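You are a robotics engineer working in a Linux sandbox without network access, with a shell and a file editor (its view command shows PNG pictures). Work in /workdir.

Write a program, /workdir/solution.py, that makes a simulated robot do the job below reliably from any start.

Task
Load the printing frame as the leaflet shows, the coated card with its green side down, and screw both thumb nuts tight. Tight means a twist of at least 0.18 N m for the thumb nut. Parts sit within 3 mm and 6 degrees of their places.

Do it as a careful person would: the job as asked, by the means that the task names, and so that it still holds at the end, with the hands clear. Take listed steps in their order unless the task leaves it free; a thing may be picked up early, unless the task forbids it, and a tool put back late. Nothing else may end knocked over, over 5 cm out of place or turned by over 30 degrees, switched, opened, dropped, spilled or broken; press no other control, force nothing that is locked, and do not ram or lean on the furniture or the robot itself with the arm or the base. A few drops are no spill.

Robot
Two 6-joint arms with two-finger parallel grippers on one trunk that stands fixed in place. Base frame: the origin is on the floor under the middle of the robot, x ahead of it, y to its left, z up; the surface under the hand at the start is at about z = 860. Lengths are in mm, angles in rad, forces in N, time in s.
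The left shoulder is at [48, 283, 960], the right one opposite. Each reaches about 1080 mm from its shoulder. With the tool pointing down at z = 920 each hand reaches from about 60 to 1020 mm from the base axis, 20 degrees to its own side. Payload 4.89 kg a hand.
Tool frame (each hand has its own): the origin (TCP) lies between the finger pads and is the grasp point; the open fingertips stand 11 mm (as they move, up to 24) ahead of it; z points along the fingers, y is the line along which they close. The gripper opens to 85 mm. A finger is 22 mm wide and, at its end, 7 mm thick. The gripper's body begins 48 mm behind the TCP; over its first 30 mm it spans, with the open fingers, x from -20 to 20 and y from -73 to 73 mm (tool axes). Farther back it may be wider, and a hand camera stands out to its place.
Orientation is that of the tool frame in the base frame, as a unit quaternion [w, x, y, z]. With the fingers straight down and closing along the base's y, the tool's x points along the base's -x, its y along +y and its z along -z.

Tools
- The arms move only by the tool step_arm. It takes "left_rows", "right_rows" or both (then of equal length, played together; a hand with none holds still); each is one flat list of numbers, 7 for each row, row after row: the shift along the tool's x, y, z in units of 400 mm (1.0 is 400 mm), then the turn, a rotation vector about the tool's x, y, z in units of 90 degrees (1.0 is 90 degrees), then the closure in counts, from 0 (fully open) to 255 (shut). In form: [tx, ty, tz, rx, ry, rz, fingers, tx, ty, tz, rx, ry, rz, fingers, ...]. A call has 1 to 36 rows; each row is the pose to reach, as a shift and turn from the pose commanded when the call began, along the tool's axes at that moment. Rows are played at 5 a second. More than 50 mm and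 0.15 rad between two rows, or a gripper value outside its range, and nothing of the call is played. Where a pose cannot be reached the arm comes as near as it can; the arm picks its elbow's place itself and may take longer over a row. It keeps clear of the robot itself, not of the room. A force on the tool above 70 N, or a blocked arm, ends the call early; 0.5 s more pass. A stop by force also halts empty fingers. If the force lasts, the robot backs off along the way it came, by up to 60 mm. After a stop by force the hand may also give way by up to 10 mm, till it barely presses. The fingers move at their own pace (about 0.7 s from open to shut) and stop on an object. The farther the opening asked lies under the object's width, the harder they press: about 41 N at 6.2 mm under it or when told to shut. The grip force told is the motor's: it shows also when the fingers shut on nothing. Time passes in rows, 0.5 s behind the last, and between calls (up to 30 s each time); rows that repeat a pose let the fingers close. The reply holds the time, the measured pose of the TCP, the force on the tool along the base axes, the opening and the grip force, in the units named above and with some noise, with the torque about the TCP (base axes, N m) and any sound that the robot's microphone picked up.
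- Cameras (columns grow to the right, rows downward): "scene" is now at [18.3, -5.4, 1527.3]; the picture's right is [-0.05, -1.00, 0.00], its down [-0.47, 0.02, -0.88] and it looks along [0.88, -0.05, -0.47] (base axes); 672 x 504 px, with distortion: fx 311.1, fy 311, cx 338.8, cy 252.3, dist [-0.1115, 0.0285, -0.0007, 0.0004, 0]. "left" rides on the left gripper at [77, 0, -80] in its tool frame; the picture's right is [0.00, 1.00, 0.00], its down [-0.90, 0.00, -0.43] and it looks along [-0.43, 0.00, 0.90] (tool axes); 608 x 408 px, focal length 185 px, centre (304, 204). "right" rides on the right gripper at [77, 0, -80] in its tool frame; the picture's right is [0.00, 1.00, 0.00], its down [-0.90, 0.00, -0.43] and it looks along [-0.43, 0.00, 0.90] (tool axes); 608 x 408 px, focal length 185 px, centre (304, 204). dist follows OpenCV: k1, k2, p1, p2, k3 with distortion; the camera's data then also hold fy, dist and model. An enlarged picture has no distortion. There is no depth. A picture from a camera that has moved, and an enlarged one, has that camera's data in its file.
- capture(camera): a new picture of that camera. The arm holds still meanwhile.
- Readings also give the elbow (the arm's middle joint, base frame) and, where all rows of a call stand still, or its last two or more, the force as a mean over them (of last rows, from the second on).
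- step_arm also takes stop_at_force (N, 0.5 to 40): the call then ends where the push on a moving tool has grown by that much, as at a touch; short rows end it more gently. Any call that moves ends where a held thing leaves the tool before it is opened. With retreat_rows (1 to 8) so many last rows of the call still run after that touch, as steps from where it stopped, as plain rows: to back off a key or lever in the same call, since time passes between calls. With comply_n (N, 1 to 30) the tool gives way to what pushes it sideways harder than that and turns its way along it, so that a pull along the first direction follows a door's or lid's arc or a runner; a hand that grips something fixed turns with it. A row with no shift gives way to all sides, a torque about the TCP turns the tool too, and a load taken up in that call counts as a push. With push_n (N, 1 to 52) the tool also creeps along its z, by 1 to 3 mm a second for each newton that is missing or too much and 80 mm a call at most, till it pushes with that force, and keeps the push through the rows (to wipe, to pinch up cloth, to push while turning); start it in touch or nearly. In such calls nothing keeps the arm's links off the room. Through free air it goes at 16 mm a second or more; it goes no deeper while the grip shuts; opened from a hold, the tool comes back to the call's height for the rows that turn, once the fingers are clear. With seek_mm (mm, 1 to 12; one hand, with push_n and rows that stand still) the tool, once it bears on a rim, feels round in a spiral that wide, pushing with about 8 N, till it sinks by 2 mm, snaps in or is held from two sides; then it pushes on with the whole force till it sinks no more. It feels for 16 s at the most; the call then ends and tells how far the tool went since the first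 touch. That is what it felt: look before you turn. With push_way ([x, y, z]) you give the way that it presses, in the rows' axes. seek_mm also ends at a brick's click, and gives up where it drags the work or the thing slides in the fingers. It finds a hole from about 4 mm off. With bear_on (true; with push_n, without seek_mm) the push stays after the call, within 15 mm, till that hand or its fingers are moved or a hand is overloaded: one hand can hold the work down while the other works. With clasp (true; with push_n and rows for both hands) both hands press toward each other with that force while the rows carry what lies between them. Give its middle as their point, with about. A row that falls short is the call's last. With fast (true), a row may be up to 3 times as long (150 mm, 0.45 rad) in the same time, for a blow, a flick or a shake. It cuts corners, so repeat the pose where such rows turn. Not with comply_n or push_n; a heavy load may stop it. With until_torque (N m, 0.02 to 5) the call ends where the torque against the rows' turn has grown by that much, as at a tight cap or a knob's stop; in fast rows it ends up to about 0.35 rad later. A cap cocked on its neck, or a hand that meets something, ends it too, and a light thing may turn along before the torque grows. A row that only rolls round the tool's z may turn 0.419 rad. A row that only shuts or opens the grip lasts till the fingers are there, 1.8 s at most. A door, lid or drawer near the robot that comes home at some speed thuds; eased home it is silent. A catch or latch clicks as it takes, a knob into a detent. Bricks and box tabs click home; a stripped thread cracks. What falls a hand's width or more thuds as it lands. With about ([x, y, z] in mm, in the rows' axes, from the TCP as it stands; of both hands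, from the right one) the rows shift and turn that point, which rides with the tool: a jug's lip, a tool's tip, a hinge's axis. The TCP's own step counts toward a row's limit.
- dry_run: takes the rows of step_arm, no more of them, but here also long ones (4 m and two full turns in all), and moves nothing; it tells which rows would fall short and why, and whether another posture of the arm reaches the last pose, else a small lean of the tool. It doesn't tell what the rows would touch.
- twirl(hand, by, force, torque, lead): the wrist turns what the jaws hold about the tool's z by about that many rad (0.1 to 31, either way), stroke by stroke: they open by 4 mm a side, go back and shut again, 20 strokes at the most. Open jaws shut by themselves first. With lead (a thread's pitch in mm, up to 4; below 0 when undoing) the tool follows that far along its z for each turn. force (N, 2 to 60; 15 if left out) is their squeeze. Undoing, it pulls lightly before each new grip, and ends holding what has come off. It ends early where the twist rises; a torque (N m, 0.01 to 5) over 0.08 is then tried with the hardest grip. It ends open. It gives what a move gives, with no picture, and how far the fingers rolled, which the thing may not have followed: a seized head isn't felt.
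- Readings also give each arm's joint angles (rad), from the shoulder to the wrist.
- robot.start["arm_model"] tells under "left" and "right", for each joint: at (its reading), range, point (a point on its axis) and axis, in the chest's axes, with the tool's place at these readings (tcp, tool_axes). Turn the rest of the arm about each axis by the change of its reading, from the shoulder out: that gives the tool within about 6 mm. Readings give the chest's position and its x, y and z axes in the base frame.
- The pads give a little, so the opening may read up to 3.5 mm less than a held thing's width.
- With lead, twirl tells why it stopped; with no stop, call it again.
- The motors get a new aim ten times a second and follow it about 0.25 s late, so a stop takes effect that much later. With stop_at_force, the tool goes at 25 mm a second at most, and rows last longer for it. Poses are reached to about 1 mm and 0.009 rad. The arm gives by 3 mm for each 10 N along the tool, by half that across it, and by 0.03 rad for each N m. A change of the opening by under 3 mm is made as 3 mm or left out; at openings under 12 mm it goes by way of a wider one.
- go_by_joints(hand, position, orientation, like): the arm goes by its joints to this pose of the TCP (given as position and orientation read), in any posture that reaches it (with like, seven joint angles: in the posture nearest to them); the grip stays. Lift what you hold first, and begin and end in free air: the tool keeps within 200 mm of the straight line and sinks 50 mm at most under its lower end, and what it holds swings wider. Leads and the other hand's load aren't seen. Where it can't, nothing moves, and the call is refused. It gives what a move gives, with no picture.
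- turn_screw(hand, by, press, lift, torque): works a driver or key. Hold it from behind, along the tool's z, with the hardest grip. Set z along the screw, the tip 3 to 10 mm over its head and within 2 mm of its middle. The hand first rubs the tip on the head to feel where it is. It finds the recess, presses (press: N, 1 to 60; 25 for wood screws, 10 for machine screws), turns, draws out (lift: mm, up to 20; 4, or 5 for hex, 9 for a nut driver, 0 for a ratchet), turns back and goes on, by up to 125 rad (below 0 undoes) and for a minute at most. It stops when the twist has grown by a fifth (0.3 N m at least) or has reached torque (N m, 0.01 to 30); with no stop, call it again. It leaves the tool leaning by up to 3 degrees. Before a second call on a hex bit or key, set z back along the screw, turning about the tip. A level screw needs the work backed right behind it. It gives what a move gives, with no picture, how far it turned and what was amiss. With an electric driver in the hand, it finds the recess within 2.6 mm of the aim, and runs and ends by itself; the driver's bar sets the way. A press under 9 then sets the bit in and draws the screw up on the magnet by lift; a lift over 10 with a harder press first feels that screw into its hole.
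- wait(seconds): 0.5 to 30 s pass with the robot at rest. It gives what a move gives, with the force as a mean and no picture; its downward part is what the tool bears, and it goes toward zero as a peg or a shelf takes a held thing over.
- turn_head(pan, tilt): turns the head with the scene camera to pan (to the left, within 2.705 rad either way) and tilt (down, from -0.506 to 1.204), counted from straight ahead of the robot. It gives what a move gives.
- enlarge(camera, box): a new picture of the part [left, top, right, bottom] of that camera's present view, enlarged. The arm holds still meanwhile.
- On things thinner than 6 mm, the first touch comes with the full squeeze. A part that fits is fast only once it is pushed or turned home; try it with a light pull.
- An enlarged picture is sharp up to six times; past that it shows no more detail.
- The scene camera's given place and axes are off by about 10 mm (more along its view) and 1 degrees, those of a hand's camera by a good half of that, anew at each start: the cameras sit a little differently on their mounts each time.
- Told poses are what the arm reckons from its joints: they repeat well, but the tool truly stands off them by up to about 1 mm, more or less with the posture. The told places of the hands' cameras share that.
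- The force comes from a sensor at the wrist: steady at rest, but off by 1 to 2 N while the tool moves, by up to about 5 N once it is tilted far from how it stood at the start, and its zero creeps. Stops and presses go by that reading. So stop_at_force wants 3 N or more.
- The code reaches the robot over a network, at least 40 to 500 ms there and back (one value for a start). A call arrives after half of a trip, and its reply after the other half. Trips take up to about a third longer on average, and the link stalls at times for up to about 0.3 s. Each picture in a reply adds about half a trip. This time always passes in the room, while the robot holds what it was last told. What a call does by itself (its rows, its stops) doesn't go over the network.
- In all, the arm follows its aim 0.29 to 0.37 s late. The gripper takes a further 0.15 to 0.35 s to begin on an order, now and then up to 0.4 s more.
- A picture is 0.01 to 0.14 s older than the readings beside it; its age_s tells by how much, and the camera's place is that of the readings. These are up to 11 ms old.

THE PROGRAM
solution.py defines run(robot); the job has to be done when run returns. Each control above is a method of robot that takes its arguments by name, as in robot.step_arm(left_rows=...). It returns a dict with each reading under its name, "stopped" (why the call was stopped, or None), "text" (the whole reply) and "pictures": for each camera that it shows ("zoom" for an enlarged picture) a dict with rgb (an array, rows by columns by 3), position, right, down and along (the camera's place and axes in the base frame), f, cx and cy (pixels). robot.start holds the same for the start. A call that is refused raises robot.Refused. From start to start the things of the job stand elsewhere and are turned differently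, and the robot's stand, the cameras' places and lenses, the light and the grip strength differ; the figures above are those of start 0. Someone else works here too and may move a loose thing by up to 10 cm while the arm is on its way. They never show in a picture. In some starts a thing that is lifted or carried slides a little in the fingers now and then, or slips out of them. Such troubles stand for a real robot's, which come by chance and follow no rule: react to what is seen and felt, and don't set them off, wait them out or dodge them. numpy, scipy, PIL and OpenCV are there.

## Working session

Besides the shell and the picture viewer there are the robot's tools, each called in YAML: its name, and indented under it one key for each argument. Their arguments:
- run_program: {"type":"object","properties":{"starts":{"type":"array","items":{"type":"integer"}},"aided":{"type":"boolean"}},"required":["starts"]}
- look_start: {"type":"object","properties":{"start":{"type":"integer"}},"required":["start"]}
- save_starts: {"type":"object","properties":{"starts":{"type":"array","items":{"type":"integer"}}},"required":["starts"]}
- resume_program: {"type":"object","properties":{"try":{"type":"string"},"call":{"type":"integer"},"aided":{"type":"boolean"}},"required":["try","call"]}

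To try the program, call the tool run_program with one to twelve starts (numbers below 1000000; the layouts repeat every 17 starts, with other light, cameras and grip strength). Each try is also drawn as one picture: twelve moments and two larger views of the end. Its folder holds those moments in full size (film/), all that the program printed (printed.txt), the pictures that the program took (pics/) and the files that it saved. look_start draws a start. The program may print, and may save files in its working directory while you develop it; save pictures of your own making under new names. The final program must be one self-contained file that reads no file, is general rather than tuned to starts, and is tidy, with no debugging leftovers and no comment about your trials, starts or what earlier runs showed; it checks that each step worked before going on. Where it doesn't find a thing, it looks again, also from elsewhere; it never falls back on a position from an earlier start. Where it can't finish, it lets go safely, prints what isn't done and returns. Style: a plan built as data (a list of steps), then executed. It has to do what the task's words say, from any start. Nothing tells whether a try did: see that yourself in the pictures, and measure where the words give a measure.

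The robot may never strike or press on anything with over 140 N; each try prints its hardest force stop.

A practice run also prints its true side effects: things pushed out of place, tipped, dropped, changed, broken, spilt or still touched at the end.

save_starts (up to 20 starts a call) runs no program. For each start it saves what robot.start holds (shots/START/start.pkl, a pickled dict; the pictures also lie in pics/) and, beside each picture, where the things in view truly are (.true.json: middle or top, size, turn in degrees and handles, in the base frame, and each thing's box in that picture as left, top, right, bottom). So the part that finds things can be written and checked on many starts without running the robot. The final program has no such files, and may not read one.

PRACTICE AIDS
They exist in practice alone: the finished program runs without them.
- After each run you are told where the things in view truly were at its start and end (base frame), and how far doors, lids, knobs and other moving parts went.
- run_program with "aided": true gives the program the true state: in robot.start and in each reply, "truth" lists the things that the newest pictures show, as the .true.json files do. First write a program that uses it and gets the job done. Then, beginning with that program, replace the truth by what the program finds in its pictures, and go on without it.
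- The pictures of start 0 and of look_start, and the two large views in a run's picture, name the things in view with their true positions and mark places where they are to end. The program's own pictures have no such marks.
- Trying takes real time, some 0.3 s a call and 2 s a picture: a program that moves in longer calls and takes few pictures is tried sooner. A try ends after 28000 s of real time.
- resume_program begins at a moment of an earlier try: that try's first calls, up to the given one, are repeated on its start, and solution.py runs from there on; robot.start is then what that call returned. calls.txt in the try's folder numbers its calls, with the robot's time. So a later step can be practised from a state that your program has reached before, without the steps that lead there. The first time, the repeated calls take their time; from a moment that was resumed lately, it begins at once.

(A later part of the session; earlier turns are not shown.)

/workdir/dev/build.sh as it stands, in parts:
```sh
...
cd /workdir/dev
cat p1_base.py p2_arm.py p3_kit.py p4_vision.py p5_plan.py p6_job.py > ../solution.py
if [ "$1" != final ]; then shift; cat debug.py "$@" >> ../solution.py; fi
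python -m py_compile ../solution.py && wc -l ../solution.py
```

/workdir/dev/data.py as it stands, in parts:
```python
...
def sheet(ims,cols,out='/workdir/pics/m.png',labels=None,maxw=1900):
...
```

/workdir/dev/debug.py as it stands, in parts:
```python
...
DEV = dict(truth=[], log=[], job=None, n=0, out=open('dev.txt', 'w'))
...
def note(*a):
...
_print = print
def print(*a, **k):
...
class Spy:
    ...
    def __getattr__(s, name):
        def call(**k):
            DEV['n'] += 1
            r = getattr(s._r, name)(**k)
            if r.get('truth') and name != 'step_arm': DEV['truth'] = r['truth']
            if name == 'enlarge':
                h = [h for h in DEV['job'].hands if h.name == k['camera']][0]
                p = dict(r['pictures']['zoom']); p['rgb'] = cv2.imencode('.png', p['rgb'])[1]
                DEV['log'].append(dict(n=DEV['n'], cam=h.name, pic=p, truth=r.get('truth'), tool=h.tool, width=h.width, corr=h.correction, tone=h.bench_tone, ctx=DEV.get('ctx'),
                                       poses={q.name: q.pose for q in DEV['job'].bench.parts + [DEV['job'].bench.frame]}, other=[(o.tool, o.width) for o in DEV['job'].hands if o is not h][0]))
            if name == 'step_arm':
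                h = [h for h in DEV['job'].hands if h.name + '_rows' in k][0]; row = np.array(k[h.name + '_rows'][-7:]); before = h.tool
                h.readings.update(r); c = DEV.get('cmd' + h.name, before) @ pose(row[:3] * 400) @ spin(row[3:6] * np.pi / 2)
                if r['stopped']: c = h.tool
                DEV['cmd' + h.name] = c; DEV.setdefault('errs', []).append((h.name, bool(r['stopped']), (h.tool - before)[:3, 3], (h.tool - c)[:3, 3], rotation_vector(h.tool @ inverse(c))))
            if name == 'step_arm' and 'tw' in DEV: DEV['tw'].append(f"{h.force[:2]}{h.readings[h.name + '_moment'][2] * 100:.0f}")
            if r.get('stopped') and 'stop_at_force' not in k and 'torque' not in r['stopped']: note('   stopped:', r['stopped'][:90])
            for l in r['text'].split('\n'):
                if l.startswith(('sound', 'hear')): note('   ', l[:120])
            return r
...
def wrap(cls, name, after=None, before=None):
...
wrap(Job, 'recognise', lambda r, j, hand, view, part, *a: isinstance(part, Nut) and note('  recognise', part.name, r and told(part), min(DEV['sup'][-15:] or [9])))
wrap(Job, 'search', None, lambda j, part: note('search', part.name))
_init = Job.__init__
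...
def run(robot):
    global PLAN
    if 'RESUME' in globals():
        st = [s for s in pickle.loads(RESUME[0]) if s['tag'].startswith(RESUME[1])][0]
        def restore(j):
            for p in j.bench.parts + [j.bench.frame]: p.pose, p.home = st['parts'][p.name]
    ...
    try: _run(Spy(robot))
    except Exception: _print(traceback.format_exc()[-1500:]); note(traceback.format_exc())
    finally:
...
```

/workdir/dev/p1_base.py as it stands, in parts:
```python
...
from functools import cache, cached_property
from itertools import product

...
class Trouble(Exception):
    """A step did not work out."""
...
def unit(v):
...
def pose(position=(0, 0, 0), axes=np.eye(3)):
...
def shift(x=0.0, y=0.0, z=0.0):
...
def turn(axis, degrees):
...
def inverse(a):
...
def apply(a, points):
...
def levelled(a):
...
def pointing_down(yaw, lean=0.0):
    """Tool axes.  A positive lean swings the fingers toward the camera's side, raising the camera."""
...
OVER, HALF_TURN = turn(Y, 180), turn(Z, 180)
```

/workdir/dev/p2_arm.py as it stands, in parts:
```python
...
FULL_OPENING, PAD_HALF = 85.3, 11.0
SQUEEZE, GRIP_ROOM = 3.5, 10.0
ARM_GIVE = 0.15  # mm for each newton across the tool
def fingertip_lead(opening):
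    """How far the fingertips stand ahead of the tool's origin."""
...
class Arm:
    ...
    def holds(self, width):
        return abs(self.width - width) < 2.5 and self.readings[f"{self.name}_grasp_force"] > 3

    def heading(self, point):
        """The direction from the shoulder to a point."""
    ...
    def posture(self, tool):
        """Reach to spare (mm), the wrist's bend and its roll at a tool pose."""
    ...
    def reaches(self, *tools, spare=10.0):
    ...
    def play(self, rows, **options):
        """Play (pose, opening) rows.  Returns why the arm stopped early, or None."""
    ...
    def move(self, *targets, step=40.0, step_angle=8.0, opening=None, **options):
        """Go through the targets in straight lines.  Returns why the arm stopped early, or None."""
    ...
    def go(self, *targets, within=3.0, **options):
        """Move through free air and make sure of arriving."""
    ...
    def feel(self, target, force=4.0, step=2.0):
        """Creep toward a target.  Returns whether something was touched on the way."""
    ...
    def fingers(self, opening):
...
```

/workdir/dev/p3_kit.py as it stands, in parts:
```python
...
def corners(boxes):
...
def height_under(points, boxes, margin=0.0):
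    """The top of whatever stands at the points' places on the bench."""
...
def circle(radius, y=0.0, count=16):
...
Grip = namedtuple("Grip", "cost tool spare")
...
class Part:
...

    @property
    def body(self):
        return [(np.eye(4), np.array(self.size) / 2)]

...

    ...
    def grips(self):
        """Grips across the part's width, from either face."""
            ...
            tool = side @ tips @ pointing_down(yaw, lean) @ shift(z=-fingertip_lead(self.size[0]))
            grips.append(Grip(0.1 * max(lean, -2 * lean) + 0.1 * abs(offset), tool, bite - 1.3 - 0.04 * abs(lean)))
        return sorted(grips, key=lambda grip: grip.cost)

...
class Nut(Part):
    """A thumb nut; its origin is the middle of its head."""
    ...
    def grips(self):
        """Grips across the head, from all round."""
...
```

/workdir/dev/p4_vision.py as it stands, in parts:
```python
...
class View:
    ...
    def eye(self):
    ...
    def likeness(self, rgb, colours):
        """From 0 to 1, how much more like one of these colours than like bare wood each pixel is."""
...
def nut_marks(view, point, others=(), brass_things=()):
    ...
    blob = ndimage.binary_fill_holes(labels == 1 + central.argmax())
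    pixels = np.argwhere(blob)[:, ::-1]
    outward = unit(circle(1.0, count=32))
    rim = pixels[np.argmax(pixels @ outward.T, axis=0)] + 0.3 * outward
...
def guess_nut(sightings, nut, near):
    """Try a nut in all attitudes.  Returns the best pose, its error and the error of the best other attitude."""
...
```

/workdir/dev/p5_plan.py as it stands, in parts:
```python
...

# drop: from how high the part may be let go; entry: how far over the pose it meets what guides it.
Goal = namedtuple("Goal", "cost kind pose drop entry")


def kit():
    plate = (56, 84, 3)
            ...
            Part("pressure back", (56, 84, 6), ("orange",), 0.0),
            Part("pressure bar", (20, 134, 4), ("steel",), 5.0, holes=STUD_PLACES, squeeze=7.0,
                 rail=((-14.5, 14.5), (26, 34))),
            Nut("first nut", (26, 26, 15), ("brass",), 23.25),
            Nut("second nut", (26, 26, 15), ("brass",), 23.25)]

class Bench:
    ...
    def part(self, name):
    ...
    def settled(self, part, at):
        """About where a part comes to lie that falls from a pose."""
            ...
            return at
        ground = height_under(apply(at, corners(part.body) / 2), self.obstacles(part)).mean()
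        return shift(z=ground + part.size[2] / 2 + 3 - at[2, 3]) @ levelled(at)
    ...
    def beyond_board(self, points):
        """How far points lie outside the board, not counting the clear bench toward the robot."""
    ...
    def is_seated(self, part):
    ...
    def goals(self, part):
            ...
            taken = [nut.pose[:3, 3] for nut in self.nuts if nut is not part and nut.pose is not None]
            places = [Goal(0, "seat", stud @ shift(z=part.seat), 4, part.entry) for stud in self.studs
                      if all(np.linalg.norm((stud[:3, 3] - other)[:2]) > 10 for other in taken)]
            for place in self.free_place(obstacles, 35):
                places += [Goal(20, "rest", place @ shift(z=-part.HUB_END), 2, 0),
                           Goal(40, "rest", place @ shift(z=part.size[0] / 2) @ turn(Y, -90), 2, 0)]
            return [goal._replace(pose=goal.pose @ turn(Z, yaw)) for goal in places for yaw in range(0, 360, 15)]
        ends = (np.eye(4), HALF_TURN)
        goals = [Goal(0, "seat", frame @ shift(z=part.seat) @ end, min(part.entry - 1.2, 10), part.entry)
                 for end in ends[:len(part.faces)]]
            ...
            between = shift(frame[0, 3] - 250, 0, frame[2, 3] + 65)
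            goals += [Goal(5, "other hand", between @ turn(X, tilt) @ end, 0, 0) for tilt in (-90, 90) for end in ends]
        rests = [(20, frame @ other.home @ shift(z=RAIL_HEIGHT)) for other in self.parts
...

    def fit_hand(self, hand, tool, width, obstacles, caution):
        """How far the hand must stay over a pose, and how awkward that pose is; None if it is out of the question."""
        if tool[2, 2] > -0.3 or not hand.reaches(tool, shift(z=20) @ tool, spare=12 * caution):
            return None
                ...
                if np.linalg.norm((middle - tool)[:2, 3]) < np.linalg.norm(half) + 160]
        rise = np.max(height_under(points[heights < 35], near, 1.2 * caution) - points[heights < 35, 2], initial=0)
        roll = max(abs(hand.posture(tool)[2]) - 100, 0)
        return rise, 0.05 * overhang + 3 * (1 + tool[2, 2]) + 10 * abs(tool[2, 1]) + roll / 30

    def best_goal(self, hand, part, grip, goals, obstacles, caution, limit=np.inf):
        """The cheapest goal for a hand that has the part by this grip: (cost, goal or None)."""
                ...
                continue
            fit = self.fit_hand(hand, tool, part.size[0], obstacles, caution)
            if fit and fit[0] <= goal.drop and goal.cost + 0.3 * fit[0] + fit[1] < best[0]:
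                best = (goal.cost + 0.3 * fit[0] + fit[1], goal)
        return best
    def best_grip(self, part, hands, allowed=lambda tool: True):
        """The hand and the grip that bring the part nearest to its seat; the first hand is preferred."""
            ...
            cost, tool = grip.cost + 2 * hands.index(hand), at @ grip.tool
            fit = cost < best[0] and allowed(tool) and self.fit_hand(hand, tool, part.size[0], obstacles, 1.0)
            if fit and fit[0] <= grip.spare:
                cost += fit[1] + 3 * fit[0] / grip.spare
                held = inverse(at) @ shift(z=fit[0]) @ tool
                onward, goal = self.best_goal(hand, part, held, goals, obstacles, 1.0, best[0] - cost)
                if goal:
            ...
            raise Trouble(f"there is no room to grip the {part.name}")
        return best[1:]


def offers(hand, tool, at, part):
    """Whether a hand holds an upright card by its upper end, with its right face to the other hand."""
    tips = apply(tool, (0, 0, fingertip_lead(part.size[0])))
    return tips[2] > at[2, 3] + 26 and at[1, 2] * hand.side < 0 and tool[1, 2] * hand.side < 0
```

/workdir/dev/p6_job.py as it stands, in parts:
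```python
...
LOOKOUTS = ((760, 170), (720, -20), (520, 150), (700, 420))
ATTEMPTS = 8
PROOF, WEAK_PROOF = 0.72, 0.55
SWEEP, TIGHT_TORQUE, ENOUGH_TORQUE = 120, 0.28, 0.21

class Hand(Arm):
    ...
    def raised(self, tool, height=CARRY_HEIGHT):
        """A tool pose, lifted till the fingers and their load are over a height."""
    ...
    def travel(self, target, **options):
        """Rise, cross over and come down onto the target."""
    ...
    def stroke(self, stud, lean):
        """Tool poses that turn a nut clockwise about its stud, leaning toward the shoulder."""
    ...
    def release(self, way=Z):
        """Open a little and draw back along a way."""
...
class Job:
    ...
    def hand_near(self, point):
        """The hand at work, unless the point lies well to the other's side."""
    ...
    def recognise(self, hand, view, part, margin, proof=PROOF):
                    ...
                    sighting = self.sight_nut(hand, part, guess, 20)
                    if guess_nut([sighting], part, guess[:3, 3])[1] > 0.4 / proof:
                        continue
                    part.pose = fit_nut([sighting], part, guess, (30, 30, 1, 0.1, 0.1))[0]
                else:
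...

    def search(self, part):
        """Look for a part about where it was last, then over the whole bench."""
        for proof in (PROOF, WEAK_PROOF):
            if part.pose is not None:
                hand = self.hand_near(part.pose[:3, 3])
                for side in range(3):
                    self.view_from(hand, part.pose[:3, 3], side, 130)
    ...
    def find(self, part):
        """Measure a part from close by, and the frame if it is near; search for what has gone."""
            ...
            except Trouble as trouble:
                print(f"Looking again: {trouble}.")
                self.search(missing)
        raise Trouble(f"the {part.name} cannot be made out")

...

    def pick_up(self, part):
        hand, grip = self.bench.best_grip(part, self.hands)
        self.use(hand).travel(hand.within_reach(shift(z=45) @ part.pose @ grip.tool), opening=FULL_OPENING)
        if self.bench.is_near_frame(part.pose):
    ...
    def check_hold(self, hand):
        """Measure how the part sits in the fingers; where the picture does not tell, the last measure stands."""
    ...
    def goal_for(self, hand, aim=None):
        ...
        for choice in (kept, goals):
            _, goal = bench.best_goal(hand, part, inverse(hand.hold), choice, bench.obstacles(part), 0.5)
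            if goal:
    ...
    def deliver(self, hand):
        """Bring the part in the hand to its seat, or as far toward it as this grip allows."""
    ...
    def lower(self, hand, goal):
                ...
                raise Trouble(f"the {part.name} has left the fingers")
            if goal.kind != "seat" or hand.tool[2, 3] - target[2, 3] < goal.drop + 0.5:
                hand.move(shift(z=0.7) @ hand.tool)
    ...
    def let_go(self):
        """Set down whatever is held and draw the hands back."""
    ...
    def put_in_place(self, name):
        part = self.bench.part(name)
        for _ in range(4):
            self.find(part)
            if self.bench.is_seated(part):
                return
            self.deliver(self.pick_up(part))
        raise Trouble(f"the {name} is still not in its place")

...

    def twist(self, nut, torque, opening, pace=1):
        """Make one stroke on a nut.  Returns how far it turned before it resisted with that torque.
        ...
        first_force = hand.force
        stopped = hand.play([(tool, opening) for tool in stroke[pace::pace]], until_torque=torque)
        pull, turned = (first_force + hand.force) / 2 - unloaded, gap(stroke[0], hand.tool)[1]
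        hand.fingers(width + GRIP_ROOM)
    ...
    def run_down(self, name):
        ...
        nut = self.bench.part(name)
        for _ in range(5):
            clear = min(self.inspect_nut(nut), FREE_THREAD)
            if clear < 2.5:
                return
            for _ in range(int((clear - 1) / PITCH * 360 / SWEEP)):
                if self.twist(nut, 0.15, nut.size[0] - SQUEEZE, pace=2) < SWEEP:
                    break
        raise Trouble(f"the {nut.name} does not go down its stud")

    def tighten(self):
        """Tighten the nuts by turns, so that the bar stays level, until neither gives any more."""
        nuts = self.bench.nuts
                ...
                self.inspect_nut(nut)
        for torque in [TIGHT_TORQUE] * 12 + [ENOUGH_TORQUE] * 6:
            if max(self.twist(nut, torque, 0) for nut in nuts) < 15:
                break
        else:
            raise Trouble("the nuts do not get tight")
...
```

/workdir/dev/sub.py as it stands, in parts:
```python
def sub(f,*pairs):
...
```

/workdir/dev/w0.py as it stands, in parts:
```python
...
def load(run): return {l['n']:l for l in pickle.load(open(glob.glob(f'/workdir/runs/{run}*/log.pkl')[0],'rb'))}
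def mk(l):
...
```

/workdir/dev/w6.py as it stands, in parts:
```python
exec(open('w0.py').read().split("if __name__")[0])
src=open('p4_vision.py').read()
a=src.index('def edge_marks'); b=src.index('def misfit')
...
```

```bash
cd /workdir/dev; python - <<'E'
exec(open('w0.py').read().split("if __name__")[0])
L=load('019_start7'); ks=[k for k in sorted(L) if 560<k<575]; print(ks)
ims=[]
for k in ks[:6]:
    v=mk(L[k]); im=np.clip(v.rgb,0,255).astype(np.uint8); m=(v.likeness(v.rgb,('brass',))>.5).astype(np.uint8)
    cs,_=cv2.findContours(m,cv2.RETR_LIST,1); cv2.drawContours(im,cs,-1,(0,255,255),1); ims.append(im)
sheet(ims,3,labels=ks,maxw=1500)
E
grep -n "nut" ../runs/019_start7/dev.txt | head -8 | cut -c1-170; grep -n "recognise\|studied" ../runs/019_start7/dev.txt | tail -6 | cut -c1-170
```

```text
[564, 566, 567, 568, 569, 571, 572, 573]
11:  31.3 #24   recognise first nut [707.9 243.3 892.2] yaw -0.0 tilt 0.2 | err [-201.1  300.4   19.4] yaw -16 tilt 47 0.43
12:  31.3 #27   sight_nut FAILED a nut is not where it was
13:  31.3 #27   recognise second nut False 0.72
18:  80.1 #44   recognise second nut [ 917.1 -196.4  867.7] yaw -0.0 tilt 0.6 | err [ 3.1 -1.4 -2.1] yaw -2 tilt 0 0.15
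319:1099.3 #560 == set the first nut on a stud
320:1111.8 #564   sight_nut FAILED a nut is not where it was
321:1111.8 #564   study_nut FAILED a nut is not where it was
322:1111.8 #564 >> Looking again: a nut is not where it was.
466:2025.0 #1016   recognise first nut False 0.57
467:2032.4 #1021   recognise first nut [909.1 -56.5 871.7] yaw -0.1 tilt 1.8 | err [ 0.   0.5 -1.1] yaw -16 tilt 45 0.23
468:2045.7 #1026   l studied first nut [909.7 -57.2 872.1] yaw 8.5 tilt 44.9 | err [-1.2 -0.1  0.2] yaw -16 tilt 45 [0.34, 0.34, 0.34, 0.34, 0.34, 0.34, 0.59, 0.6, 0.6, 0
480:2103.7 #1049   l studied first nut [823.  -25.2 908.9] yaw 1.0 tilt 2.8 | err [-1.1  0.8  0.2] yaw 77 tilt 0 [0.47, 0.47, 0.47, 0.47, 0.47, 0.47, 0.47, 0.47, 0.56, 0.
505:2297.2 #1124   r studied second nut [ 913.1 -194.8  871.1] yaw -0.2 tilt 0.9 | err [-0.9  0.2  1.4] yaw -2 tilt 0 [0.16, 0.16, 0.16, 0.16, 0.16, 0.42, 0.42, 0.42, 0.4
530:2361.8 #1162   r studied second nut [824.   87.5 910.5] yaw 0.0 tilt 2.0 | err [-1.1  0.4  1.8] yaw -3 tilt 0 [0.25, 0.25, 0.25, 0.25, 0.25, 0.25, 0.36, 0.36, 0.4, 0.
```

View /workdir/pics/m.png

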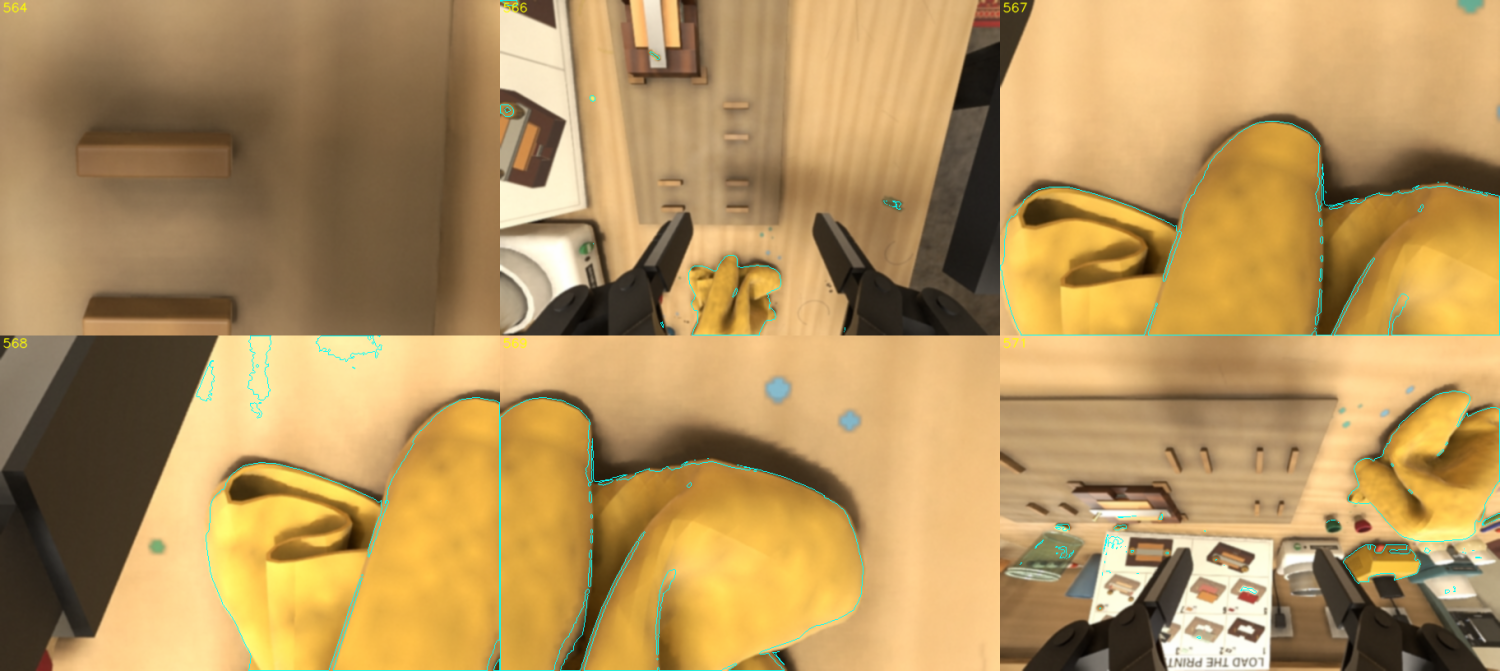

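```bash
cd /workdir/dev; python - <<'E'
from sub import sub
sub('p2_arm.py',("abs(self.width - width) < 2.5 and","abs(self.width - width) < 1.9 and"),
("SQUEEZE, GRIP_ROOM = 3.5, 10.0","SQUEEZE, FIRM_SQUEEZE, GRIP_ROOM = 3.5, 7.0, 10.0"))
sub('p3_kit.py',("""            grips.append(Grip(0.1 * max(lean, -2 * lean) + 0.1 * abs(offset), tool, bite - 1.3 - 0.04 * abs(lean)))
""","""            spare = bite - 0.4 * self.size[2] - 0.5 - 0.04 * abs(lean)
            grips.append(Grip(0.1 * max(lean, -2 * lean) + 0.1 * abs(offset), tool, spare))
"""),
("""    @property
    def rails(self):""",'''    def underside(self, room=(0, 0)):
        """A grid of points on the part's lower face, widened by some room across and along it."""
        halves = np.add(self.size[:2], np.multiply(room, 2)) / 2
        return np.array(list(product(*(np.linspace(-half, half, int(half / 3) + 2) for half in halves),
                                     [-self.size[2] / 2])))

    @property
    def rails(self):'''))
sub('p4_vision.py',("""    pixels = np.argwhere(blob)[:, ::-1]
    outward""","""    if blob.sum() > 1500 * scale ** 2:
        raise Trouble("a yellow patch is too large for a nut")
    pixels = np.argwhere(blob)[:, ::-1]
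    outward"""))
sub('p5_plan.py',
("# drop: from how high the part may be let go; entry: how far over the pose it meets what guides it.\nGoal = namedtuple(\"Goal\", \"cost kind pose drop entry\")\n",
"""# drop: from how high the part may be let go; entry: how far over the pose it meets what guides it.
Goal = namedtuple("Goal", "cost kind pose drop entry")
# The room left round the fingers when a grip is chosen, and what will do once the part is in the hand.
PLANNED_MARGIN, LEAST_MARGIN = 1.2, -0.6
"""),
("squeeze=7.0","squeeze=FIRM_SQUEEZE"),
("""Nut("first nut", (26, 26, 15), ("brass",), 23.25),
            Nut("second nut", (26, 26, 15), ("brass",), 23.25)]""","""Nut("first nut", (26, 26, 15), ("brass",), 23.25, squeeze=FIRM_SQUEEZE),
            Nut("second nut", (26, 26, 15), ("brass",), 23.25, squeeze=FIRM_SQUEEZE)]"""),
("ground = height_under(apply(at, corners(part.body) / 2), self.obstacles(part)).mean()","ground = height_under(apply(at, part.underside()), self.obstacles(part)).mean()"),
("""stud @ shift(z=part.seat), 4, part.entry)""","""stud @ shift(z=part.seat), 5, part.entry)"""),
("""shift(z=-part.HUB_END), 2, 0),""","""shift(z=-part.HUB_END), 3.5, 0),"""),
("""@ turn(Y, -90), 2, 0)]""","""@ turn(Y, -90), 3.5, 0)]"""),
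("min(part.entry - 1.2, 10), part.entry)","min(part.entry, 11), part.entry)"),
("@ end, 0, 0) for tilt","@ end, 2, 0) for tilt"),
("""def fit_hand(self, hand, tool, width, obstacles, caution):""","""def fit_hand(self, hand, tool, width, obstacles, margin):"""),
("spare=12 * caution):","spare=6 + 5 * margin):"),
("""        rise = np.max(height_under(points[heights < 35], near, 1.2 * caution) - points[heights < 35, 2], initial=0)
        roll = max(abs(hand.posture(tool)[2]) - 100, 0)
        return rise, 0.05 * overhang + 3 * (1 + tool[2, 2]) + 10 * abs(tool[2, 1]) + roll / 30
""","""        low = points[heights < 35]
        rise, wary_rise = (np.max(height_under(low, near, room) - low[:, 2], initial=0) for room in (margin, margin + 1))
        roll = max(abs(hand.posture(tool)[2]) - 100, 0)
        return rise, 0.3 * wary_rise + 0.05 * overhang + 3 * (1 + tool[2, 2]) + 10 * abs(tool[2, 1]) + roll / 30
"""),
("def best_goal(self, hand, part, grip, goals, obstacles, caution, limit=np.inf):","def best_goal(self, hand, part, grip, goals, obstacles, margin, limit=np.inf):"),
("""part.size[0], obstacles, caution)
            if fit and fit[0] <= goal.drop and goal.cost + 0.3 * fit[0] + fit[1] < best[0]:
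                best = (goal.cost + 0.3 * fit[0] + fit[1], goal)""","""part.size[0], obstacles, margin)
            if fit and fit[0] <= goal.drop - 1.5 * margin and goal.cost + fit[1] < best[0]:
                best = (goal.cost + fit[1], goal)"""),
("""            fit = cost < best[0] and allowed(tool) and self.fit_hand(hand, tool, part.size[0], obstacles, 1.0)
            if fit and fit[0] <= grip.spare:
                cost += fit[1] + 3 * fit[0] / grip.spare
""","""            if cost >= best[0] or not allowed(tool):
                continue
            fit = self.fit_hand(hand, tool, part.size[0], obstacles, PLANNED_MARGIN)
            if fit and fit[0] <= max(grip.spare - 15 * abs(tool[2, 1]), 0):
                cost += fit[1] + 2 * fit[0] / grip.spare
"""),
("goals, obstacles, 1.0, best[0] - cost)","goals, obstacles, PLANNED_MARGIN, best[0] - cost)"),
("""        return best[1:]

""",'''        return best[1:]

    def way_to_flat(self, part):
        """The shortest drag, nowhere uphill, that leaves a part lying flat with room for the fingers."""
        obstacles = self.obstacles(part)
        at = part.pose @ (OVER if part.pose[2, 2] < 0 else np.eye(4))
        points, surroundings = apply(at, part.underside()), apply(levelled(at), part.underside((20, 6)))
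        start = height_under(points, obstacles, 2.0)
        ways = []
        for direction in unit(circle(1.0)):
            heights = start
            for distance in range(5, 141, 5):
                way = np.append(direction * distance, 0)
                limits = np.minimum(np.maximum(points[:, 2] + 2.5, start), heights.max())
                heights = height_under(points + way, obstacles, 2.0)
                if (heights > limits + 0.5).any() or self.beyond_board(at[:3, 3] + way) > 0:
                    break
                if np.ptp(height_under(surroundings + way, obstacles, 2.0)) < 1:
                    ways.append(way)
                    break
        if not ways:
            raise Trouble(f"the {part.name} is hemmed in")
        return min(ways, key=np.linalg.norm)

'''))
sub('p6_job.py',
("choice, bench.obstacles(part), 0.5)","choice, bench.obstacles(part), LEAST_MARGIN)"),
("hand.tool[2, 3] - target[2, 3] < goal.drop + 0.5:","hand.tool[2, 3] - target[2, 3] < min(goal.drop + 1, goal.entry - 0.7):"),
("""                    if guess_nut([sighting], part, guess[:3, 3])[1] > 0.4 / proof:
                        continue
""","""                    at, error, _ = guess_nut([sighting], part, guess[:3, 3])
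                    if error > 0.3 / proof or abs(at - guess)[2, 3] > 18 / proof:
                        continue
"""),
("""                print(f"Looking again: {trouble}.")
                self.search(missing)
""","""                print(f"Looking again: {trouble}.")
                self.search(missing, nearby=side % 2 == 0)
"""),
("def search(self, part):","def search(self, part, nearby=False):"),
("            if part.pose is not None:\n                hand = self.hand_near(part.pose[:3, 3])\n                for side in range(3):","            if part.pose is not None and (nearby or proof < PROOF):\n                hand = self.hand_near(part.pose[:3, 3])\n                for side in range(3):"),
("""    def pick_up(self, part):
        hand, grip = self.bench.best_grip(part, self.hands)
""",'''    def drag(self, part):
        """Press on a part that cannot be gripped and slide it to a flat, open place."""
        way, top = self.bench.way_to_flat(part), part.pose[:3, 3] + part.size[2] / 2 * Z
        hand = self.hand_near(top)
        for lean in range(0, 31, 5):
            tool = pose(top) @ pointing_down(hand.heading(top), -lean) @ shift(z=-fingertip_lead(0))
            if hand.reaches(tool, pose(way) @ tool):
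                break
        hand.travel(shift(z=20) @ tool, opening=0, within=1.0)
        if not hand.feel(shift(z=-6) @ tool):
            raise Trouble(f"the fingers did not find the {part.name}")
        hand.move(pose(way) @ hand.tool, step=4, push_n=DRAG_FORCE, push_way=list(-tool[2, :3]))
        hand.move(shift(z=40) @ hand.tool, step=20)
        part.pose = self.bench.settled(part, pose(way) @ part.pose)

    def pick_up(self, part, hand, grip):
'''),
("""        for _ in range(4):
            self.find(part)
            if self.bench.is_seated(part):
                return
            self.deliver(self.pick_up(part))
""","""        for _ in range(5):
            self.find(part)
            if self.bench.is_seated(part):
                return
            try:
                hand, grip = self.bench.best_grip(part, self.hands)
            except Trouble:
                self.drag(part)
            else:
                self.deliver(self.pick_up(part, hand, grip))
"""),
("ATTEMPTS = 8\n","ATTEMPTS, DRAG_FORCE = 12, 5.0\n"),
("SWEEP, TIGHT_TORQUE, ENOUGH_TORQUE = 120, 0.28, 0.21","""SWEEP = 120
# The torque (N m) asked of each stroke in turn: less as they go on, for fingers that slip on the nut.
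TORQUES = [0.28] * 16 + [0.25] * 8 + [0.22] * 8 + [0.2] * 4"""),
("""        for torque in [TIGHT_TORQUE] * 12 + [ENOUGH_TORQUE] * 6:
            if max(self.twist(nut, torque, 0) for nut in nuts) < 15:
                break
""","""        firm = {}
        for torque, nut in zip(TORQUES, cycle(nuts)):
            firm[nut] = self.twist(nut, torque, 0) < 40
            if sum(firm.values()) == len(nuts):
                break
"""),
("def twist(self, nut, torque, opening, pace=1):","def twist(self, nut, torque, opening, fast=False):"),
("""        stopped = hand.play([(tool, opening) for tool in stroke[pace::pace]], until_torque=torque)
""","""        rows = [(tool, opening) for tool in (stroke[4::5] if fast else stroke[1:])]
        stopped = hand.play(rows, until_torque=torque, fast=fast)
"""),
("pace=2) < SWEEP:","fast=True) < np.inf:"),
)
sub('p1_base.py',("from itertools import product","from itertools import cycle, product"))
sub('debug.py',("wrap(Job, 'search', None, lambda j, part: note('search', part.name))","""wrap(Job, 'search', None, lambda j, part, **k: note('search', part.name))
wrap(Bench, 'way_to_flat', lambda r, b, part: note('drag', part.name, r, f"({DEV['dt']:.1f}s)"))
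class TimeUp(BaseException): pass
LIMIT = 1900"""),
("            DEV['n'] += 1\n","            DEV['n'] += 1\n            if DEV['job'].hands[0].readings['time'] > LIMIT: raise TimeUp()\n"),
("    except Exception: _print","    except TimeUp: _print('DEV TIME LIMIT')\n    except Exception: _print"))
E
cat > x_drag.py <<'E'

LIMIT = 700
def scenario(job, name, places):
    b = job.bench; part = b.part(name)
    for place in places + [None]:
        for _ in range(5):
            try:
                job.find(part)
                try: hand, grip = b.best_grip(part, job.hands)
                except Trouble:
                    job.drag(part); continue
                job.pick_up(part, hand, grip)
                hand.go(hand.raised(hand.tool), step=20); job.check_hold(hand)
                break
            except Trouble as e:
                print('Setback', e); job.let_go()
        else: _print('GAVE UP', name); return
        x, y, z, yaw = place or (-95, 0, 0, 0)
        at = b.frame.pose @ shift(x, y, z) @ turn(Z, yaw) @ (OVER if part.pose[2, 2] < 0 else np.eye(4))
        if part.pose[:3, 1] @ at[:3, 1] < 0: at = at @ HALF_TURN
        note('== drop at', place)
        hand.travel(at @ inverse(hand.hold)); part.pose = b.settled(part, at); hand.release()
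CASES = {4: ('negative', [(-120, 30, -5, 0), (-230, 100, -12, 20), (-173, 130, 0, 0), (-75, 150, 5, 10), (-60, 20, 25, 0)]),
         5: ('coated card', [(-173, 100, 0, 0), (-120, 130, 15, 30), (-50, 0, 25, 0), (-75, 215, 15, -20), (-150, 40, 10, 40)]),
         6: ('glass pane', [(-20, 130, 0, 0), (-180, 60, 0, 10), (15, 20, 28, 12), (0, 90, 30, 0), (30, 200, 10, 0)])}
import os
PLAN = [PLAN[0], ('test', lambda job: scenario(job, *CASES[4 + int(round(sum(job.hands[0].robot.start['head pan, tilt'] + job.hands[0].robot.start['left_position']) * 10)) % 3]))]
E
python - <<'E'
import pickle,glob
for s in range(17):
    try: st=pickle.load(open(f'/workdir/shots/{s}/start.pkl','rb'))
    except Exception as e: continue
    print(s,4+int(round(sum(list(st['head pan, tilt'])+list(st['left_position']))*10))%3,end='; ')
print(type(st['left_position']))
E
```

```text
0 4; 1 5; 2 5; 3 4; 4 4; 5 6; 6 5; 7 6; 8 4; 9 6; 10 4; 11 4; 12 5; 13 6; 14 6; 15 5; 16 5; <class 'list'>
```

```bash
cd /workdir/dev; ls -la; cat build.sh; wc -l p*.py debug.py x_drag.py; ls /workdir/runs | tail -20
```

```text
total 248
drwxr-xr-x 2 agent agent  4096 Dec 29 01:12 .
drwxr-xr-x 8 agent agent  4096 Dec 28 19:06 ..
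-rwxr-xr-x 1 agent agent   288 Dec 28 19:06 build.sh
-rw-r--r-- 1 agent agent  3527 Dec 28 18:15 cal.pkl
-rw-r--r-- 1 agent agent  2555 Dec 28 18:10 col.py
-rw-r--r-- 1 agent agent   676 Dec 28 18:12 col2.py
-rw-r--r-- 1 agent agent  6508 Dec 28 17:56 collect.py
-rw-r--r-- 1 agent agent   931 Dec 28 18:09 data.py
-rw-r--r-- 1 agent agent  7600 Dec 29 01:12 debug.py
-rw-r--r-- 1 agent agent  1281 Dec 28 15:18 k1.py
-rw-r--r-- 1 agent agent  1067 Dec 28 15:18 kin.py
-rw-r--r-- 1 agent agent  2689 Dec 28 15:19 lib0.py
-rw-r--r-- 1 agent agent  1063 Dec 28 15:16 meas.py
-rw-r--r-- 1 agent agent   496 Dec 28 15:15 mont.py
-rw-r--r-- 1 agent agent  2537 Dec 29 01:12 p1_base.py
-rw-r--r-- 1 agent agent  6667 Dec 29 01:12 p2_arm.py
-rw-r--r-- 1 agent agent  9289 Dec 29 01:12 p3_kit.py
-rw-r--r-- 1 agent agent 15196 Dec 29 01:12 p4_vision.py
-rw-r--r-- 1 agent agent 10941 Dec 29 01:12 p5_plan.py
-rw-r--r-- 1 agent agent 25705 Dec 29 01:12 p6_job.py
-rw-r--r-- 1 agent agent   462 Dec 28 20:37 r1.py
-rw-r--r-- 1 agent agent   280 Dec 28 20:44 res.py
-rw-r--r-- 1 agent agent   158 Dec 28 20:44 sub.py
-rw-r--r-- 1 agent agent  1161 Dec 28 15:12 t1.py
-rw-r--r-- 1 agent agent   461 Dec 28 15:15 t2.py
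-rw-r--r-- 1 agent agent  1307 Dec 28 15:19 t3.py
-rw-r--r-- 1 agent agent  2432 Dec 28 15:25 t4.py
-rw-r--r-- 1 agent agent   917 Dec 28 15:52 t5.py
-rw-r--r-- 1 agent agent  1268 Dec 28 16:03 t6.py
-rw-r--r-- 1 agent agent   599 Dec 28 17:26 t7.py
-rw-r--r-- 1 agent agent  1562 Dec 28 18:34 v0.py
-rw-r--r-- 1 agent agent  1059 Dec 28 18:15 v1.py
-rw-r--r-- 1 agent agent  1409 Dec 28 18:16 v2.py
-rw-r--r-- 1 agent agent  1983 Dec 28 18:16 v3.py
-rw-r--r-- 1 agent agent  2113 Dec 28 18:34 v4.py
-rw-r--r-- 1 agent agent  1152 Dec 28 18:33 v5.py
-rw-r--r-- 1 agent agent  2541 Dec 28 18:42 v6.py
-rw-r--r-- 1 agent agent  2105 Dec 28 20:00 w0.py
-rw-r--r-- 1 agent agent  1074 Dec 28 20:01 w1.py
-rw-r--r-- 1 agent agent   497 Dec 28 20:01 w2.py
-rw-r--r-- 1 agent agent  1919 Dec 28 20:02 w3.py
-rw-r--r-- 1 agent agent   739 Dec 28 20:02 w4.py
-rw-r--r-- 1 agent agent   857 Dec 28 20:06 w5.py
-rw-r--r-- 1 agent agent  1252 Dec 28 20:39 w6.py
-rw-r--r-- 1 agent agent  1053 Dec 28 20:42 w7.py
-rw-r--r-- 1 agent agent  1518 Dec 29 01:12 x_drag.py
#!/bin/bash
# build.sh [final | dev [extra.py ...]]
cd /workdir/dev
cat p1_base.py p2_arm.py p3_kit.py p4_vision.py p5_plan.py p6_job.py > ../solution.py
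if [ "$1" != final ]; then shift; cat debug.py "$@" >> ../solution.py; fi
python -m py_compile ../solution.py && wc -l ../solution.py
   96 p1_base.py
  143 p2_arm.py
  208 p3_kit.py
  265 p4_vision.py
  200 p5_plan.py
  525 p6_job.py
  115 debug.py
   27 x_drag.py
 1579 total
013_start4
014_start11
014_start2
015_start100
015_start101
015_start103
015_start105
015_start108
015_start109
016_start0
017_start0
018_start0
019_start1
019_start105
019_start109
019_start11
019_start2
019_start3
019_start4
019_start7
```

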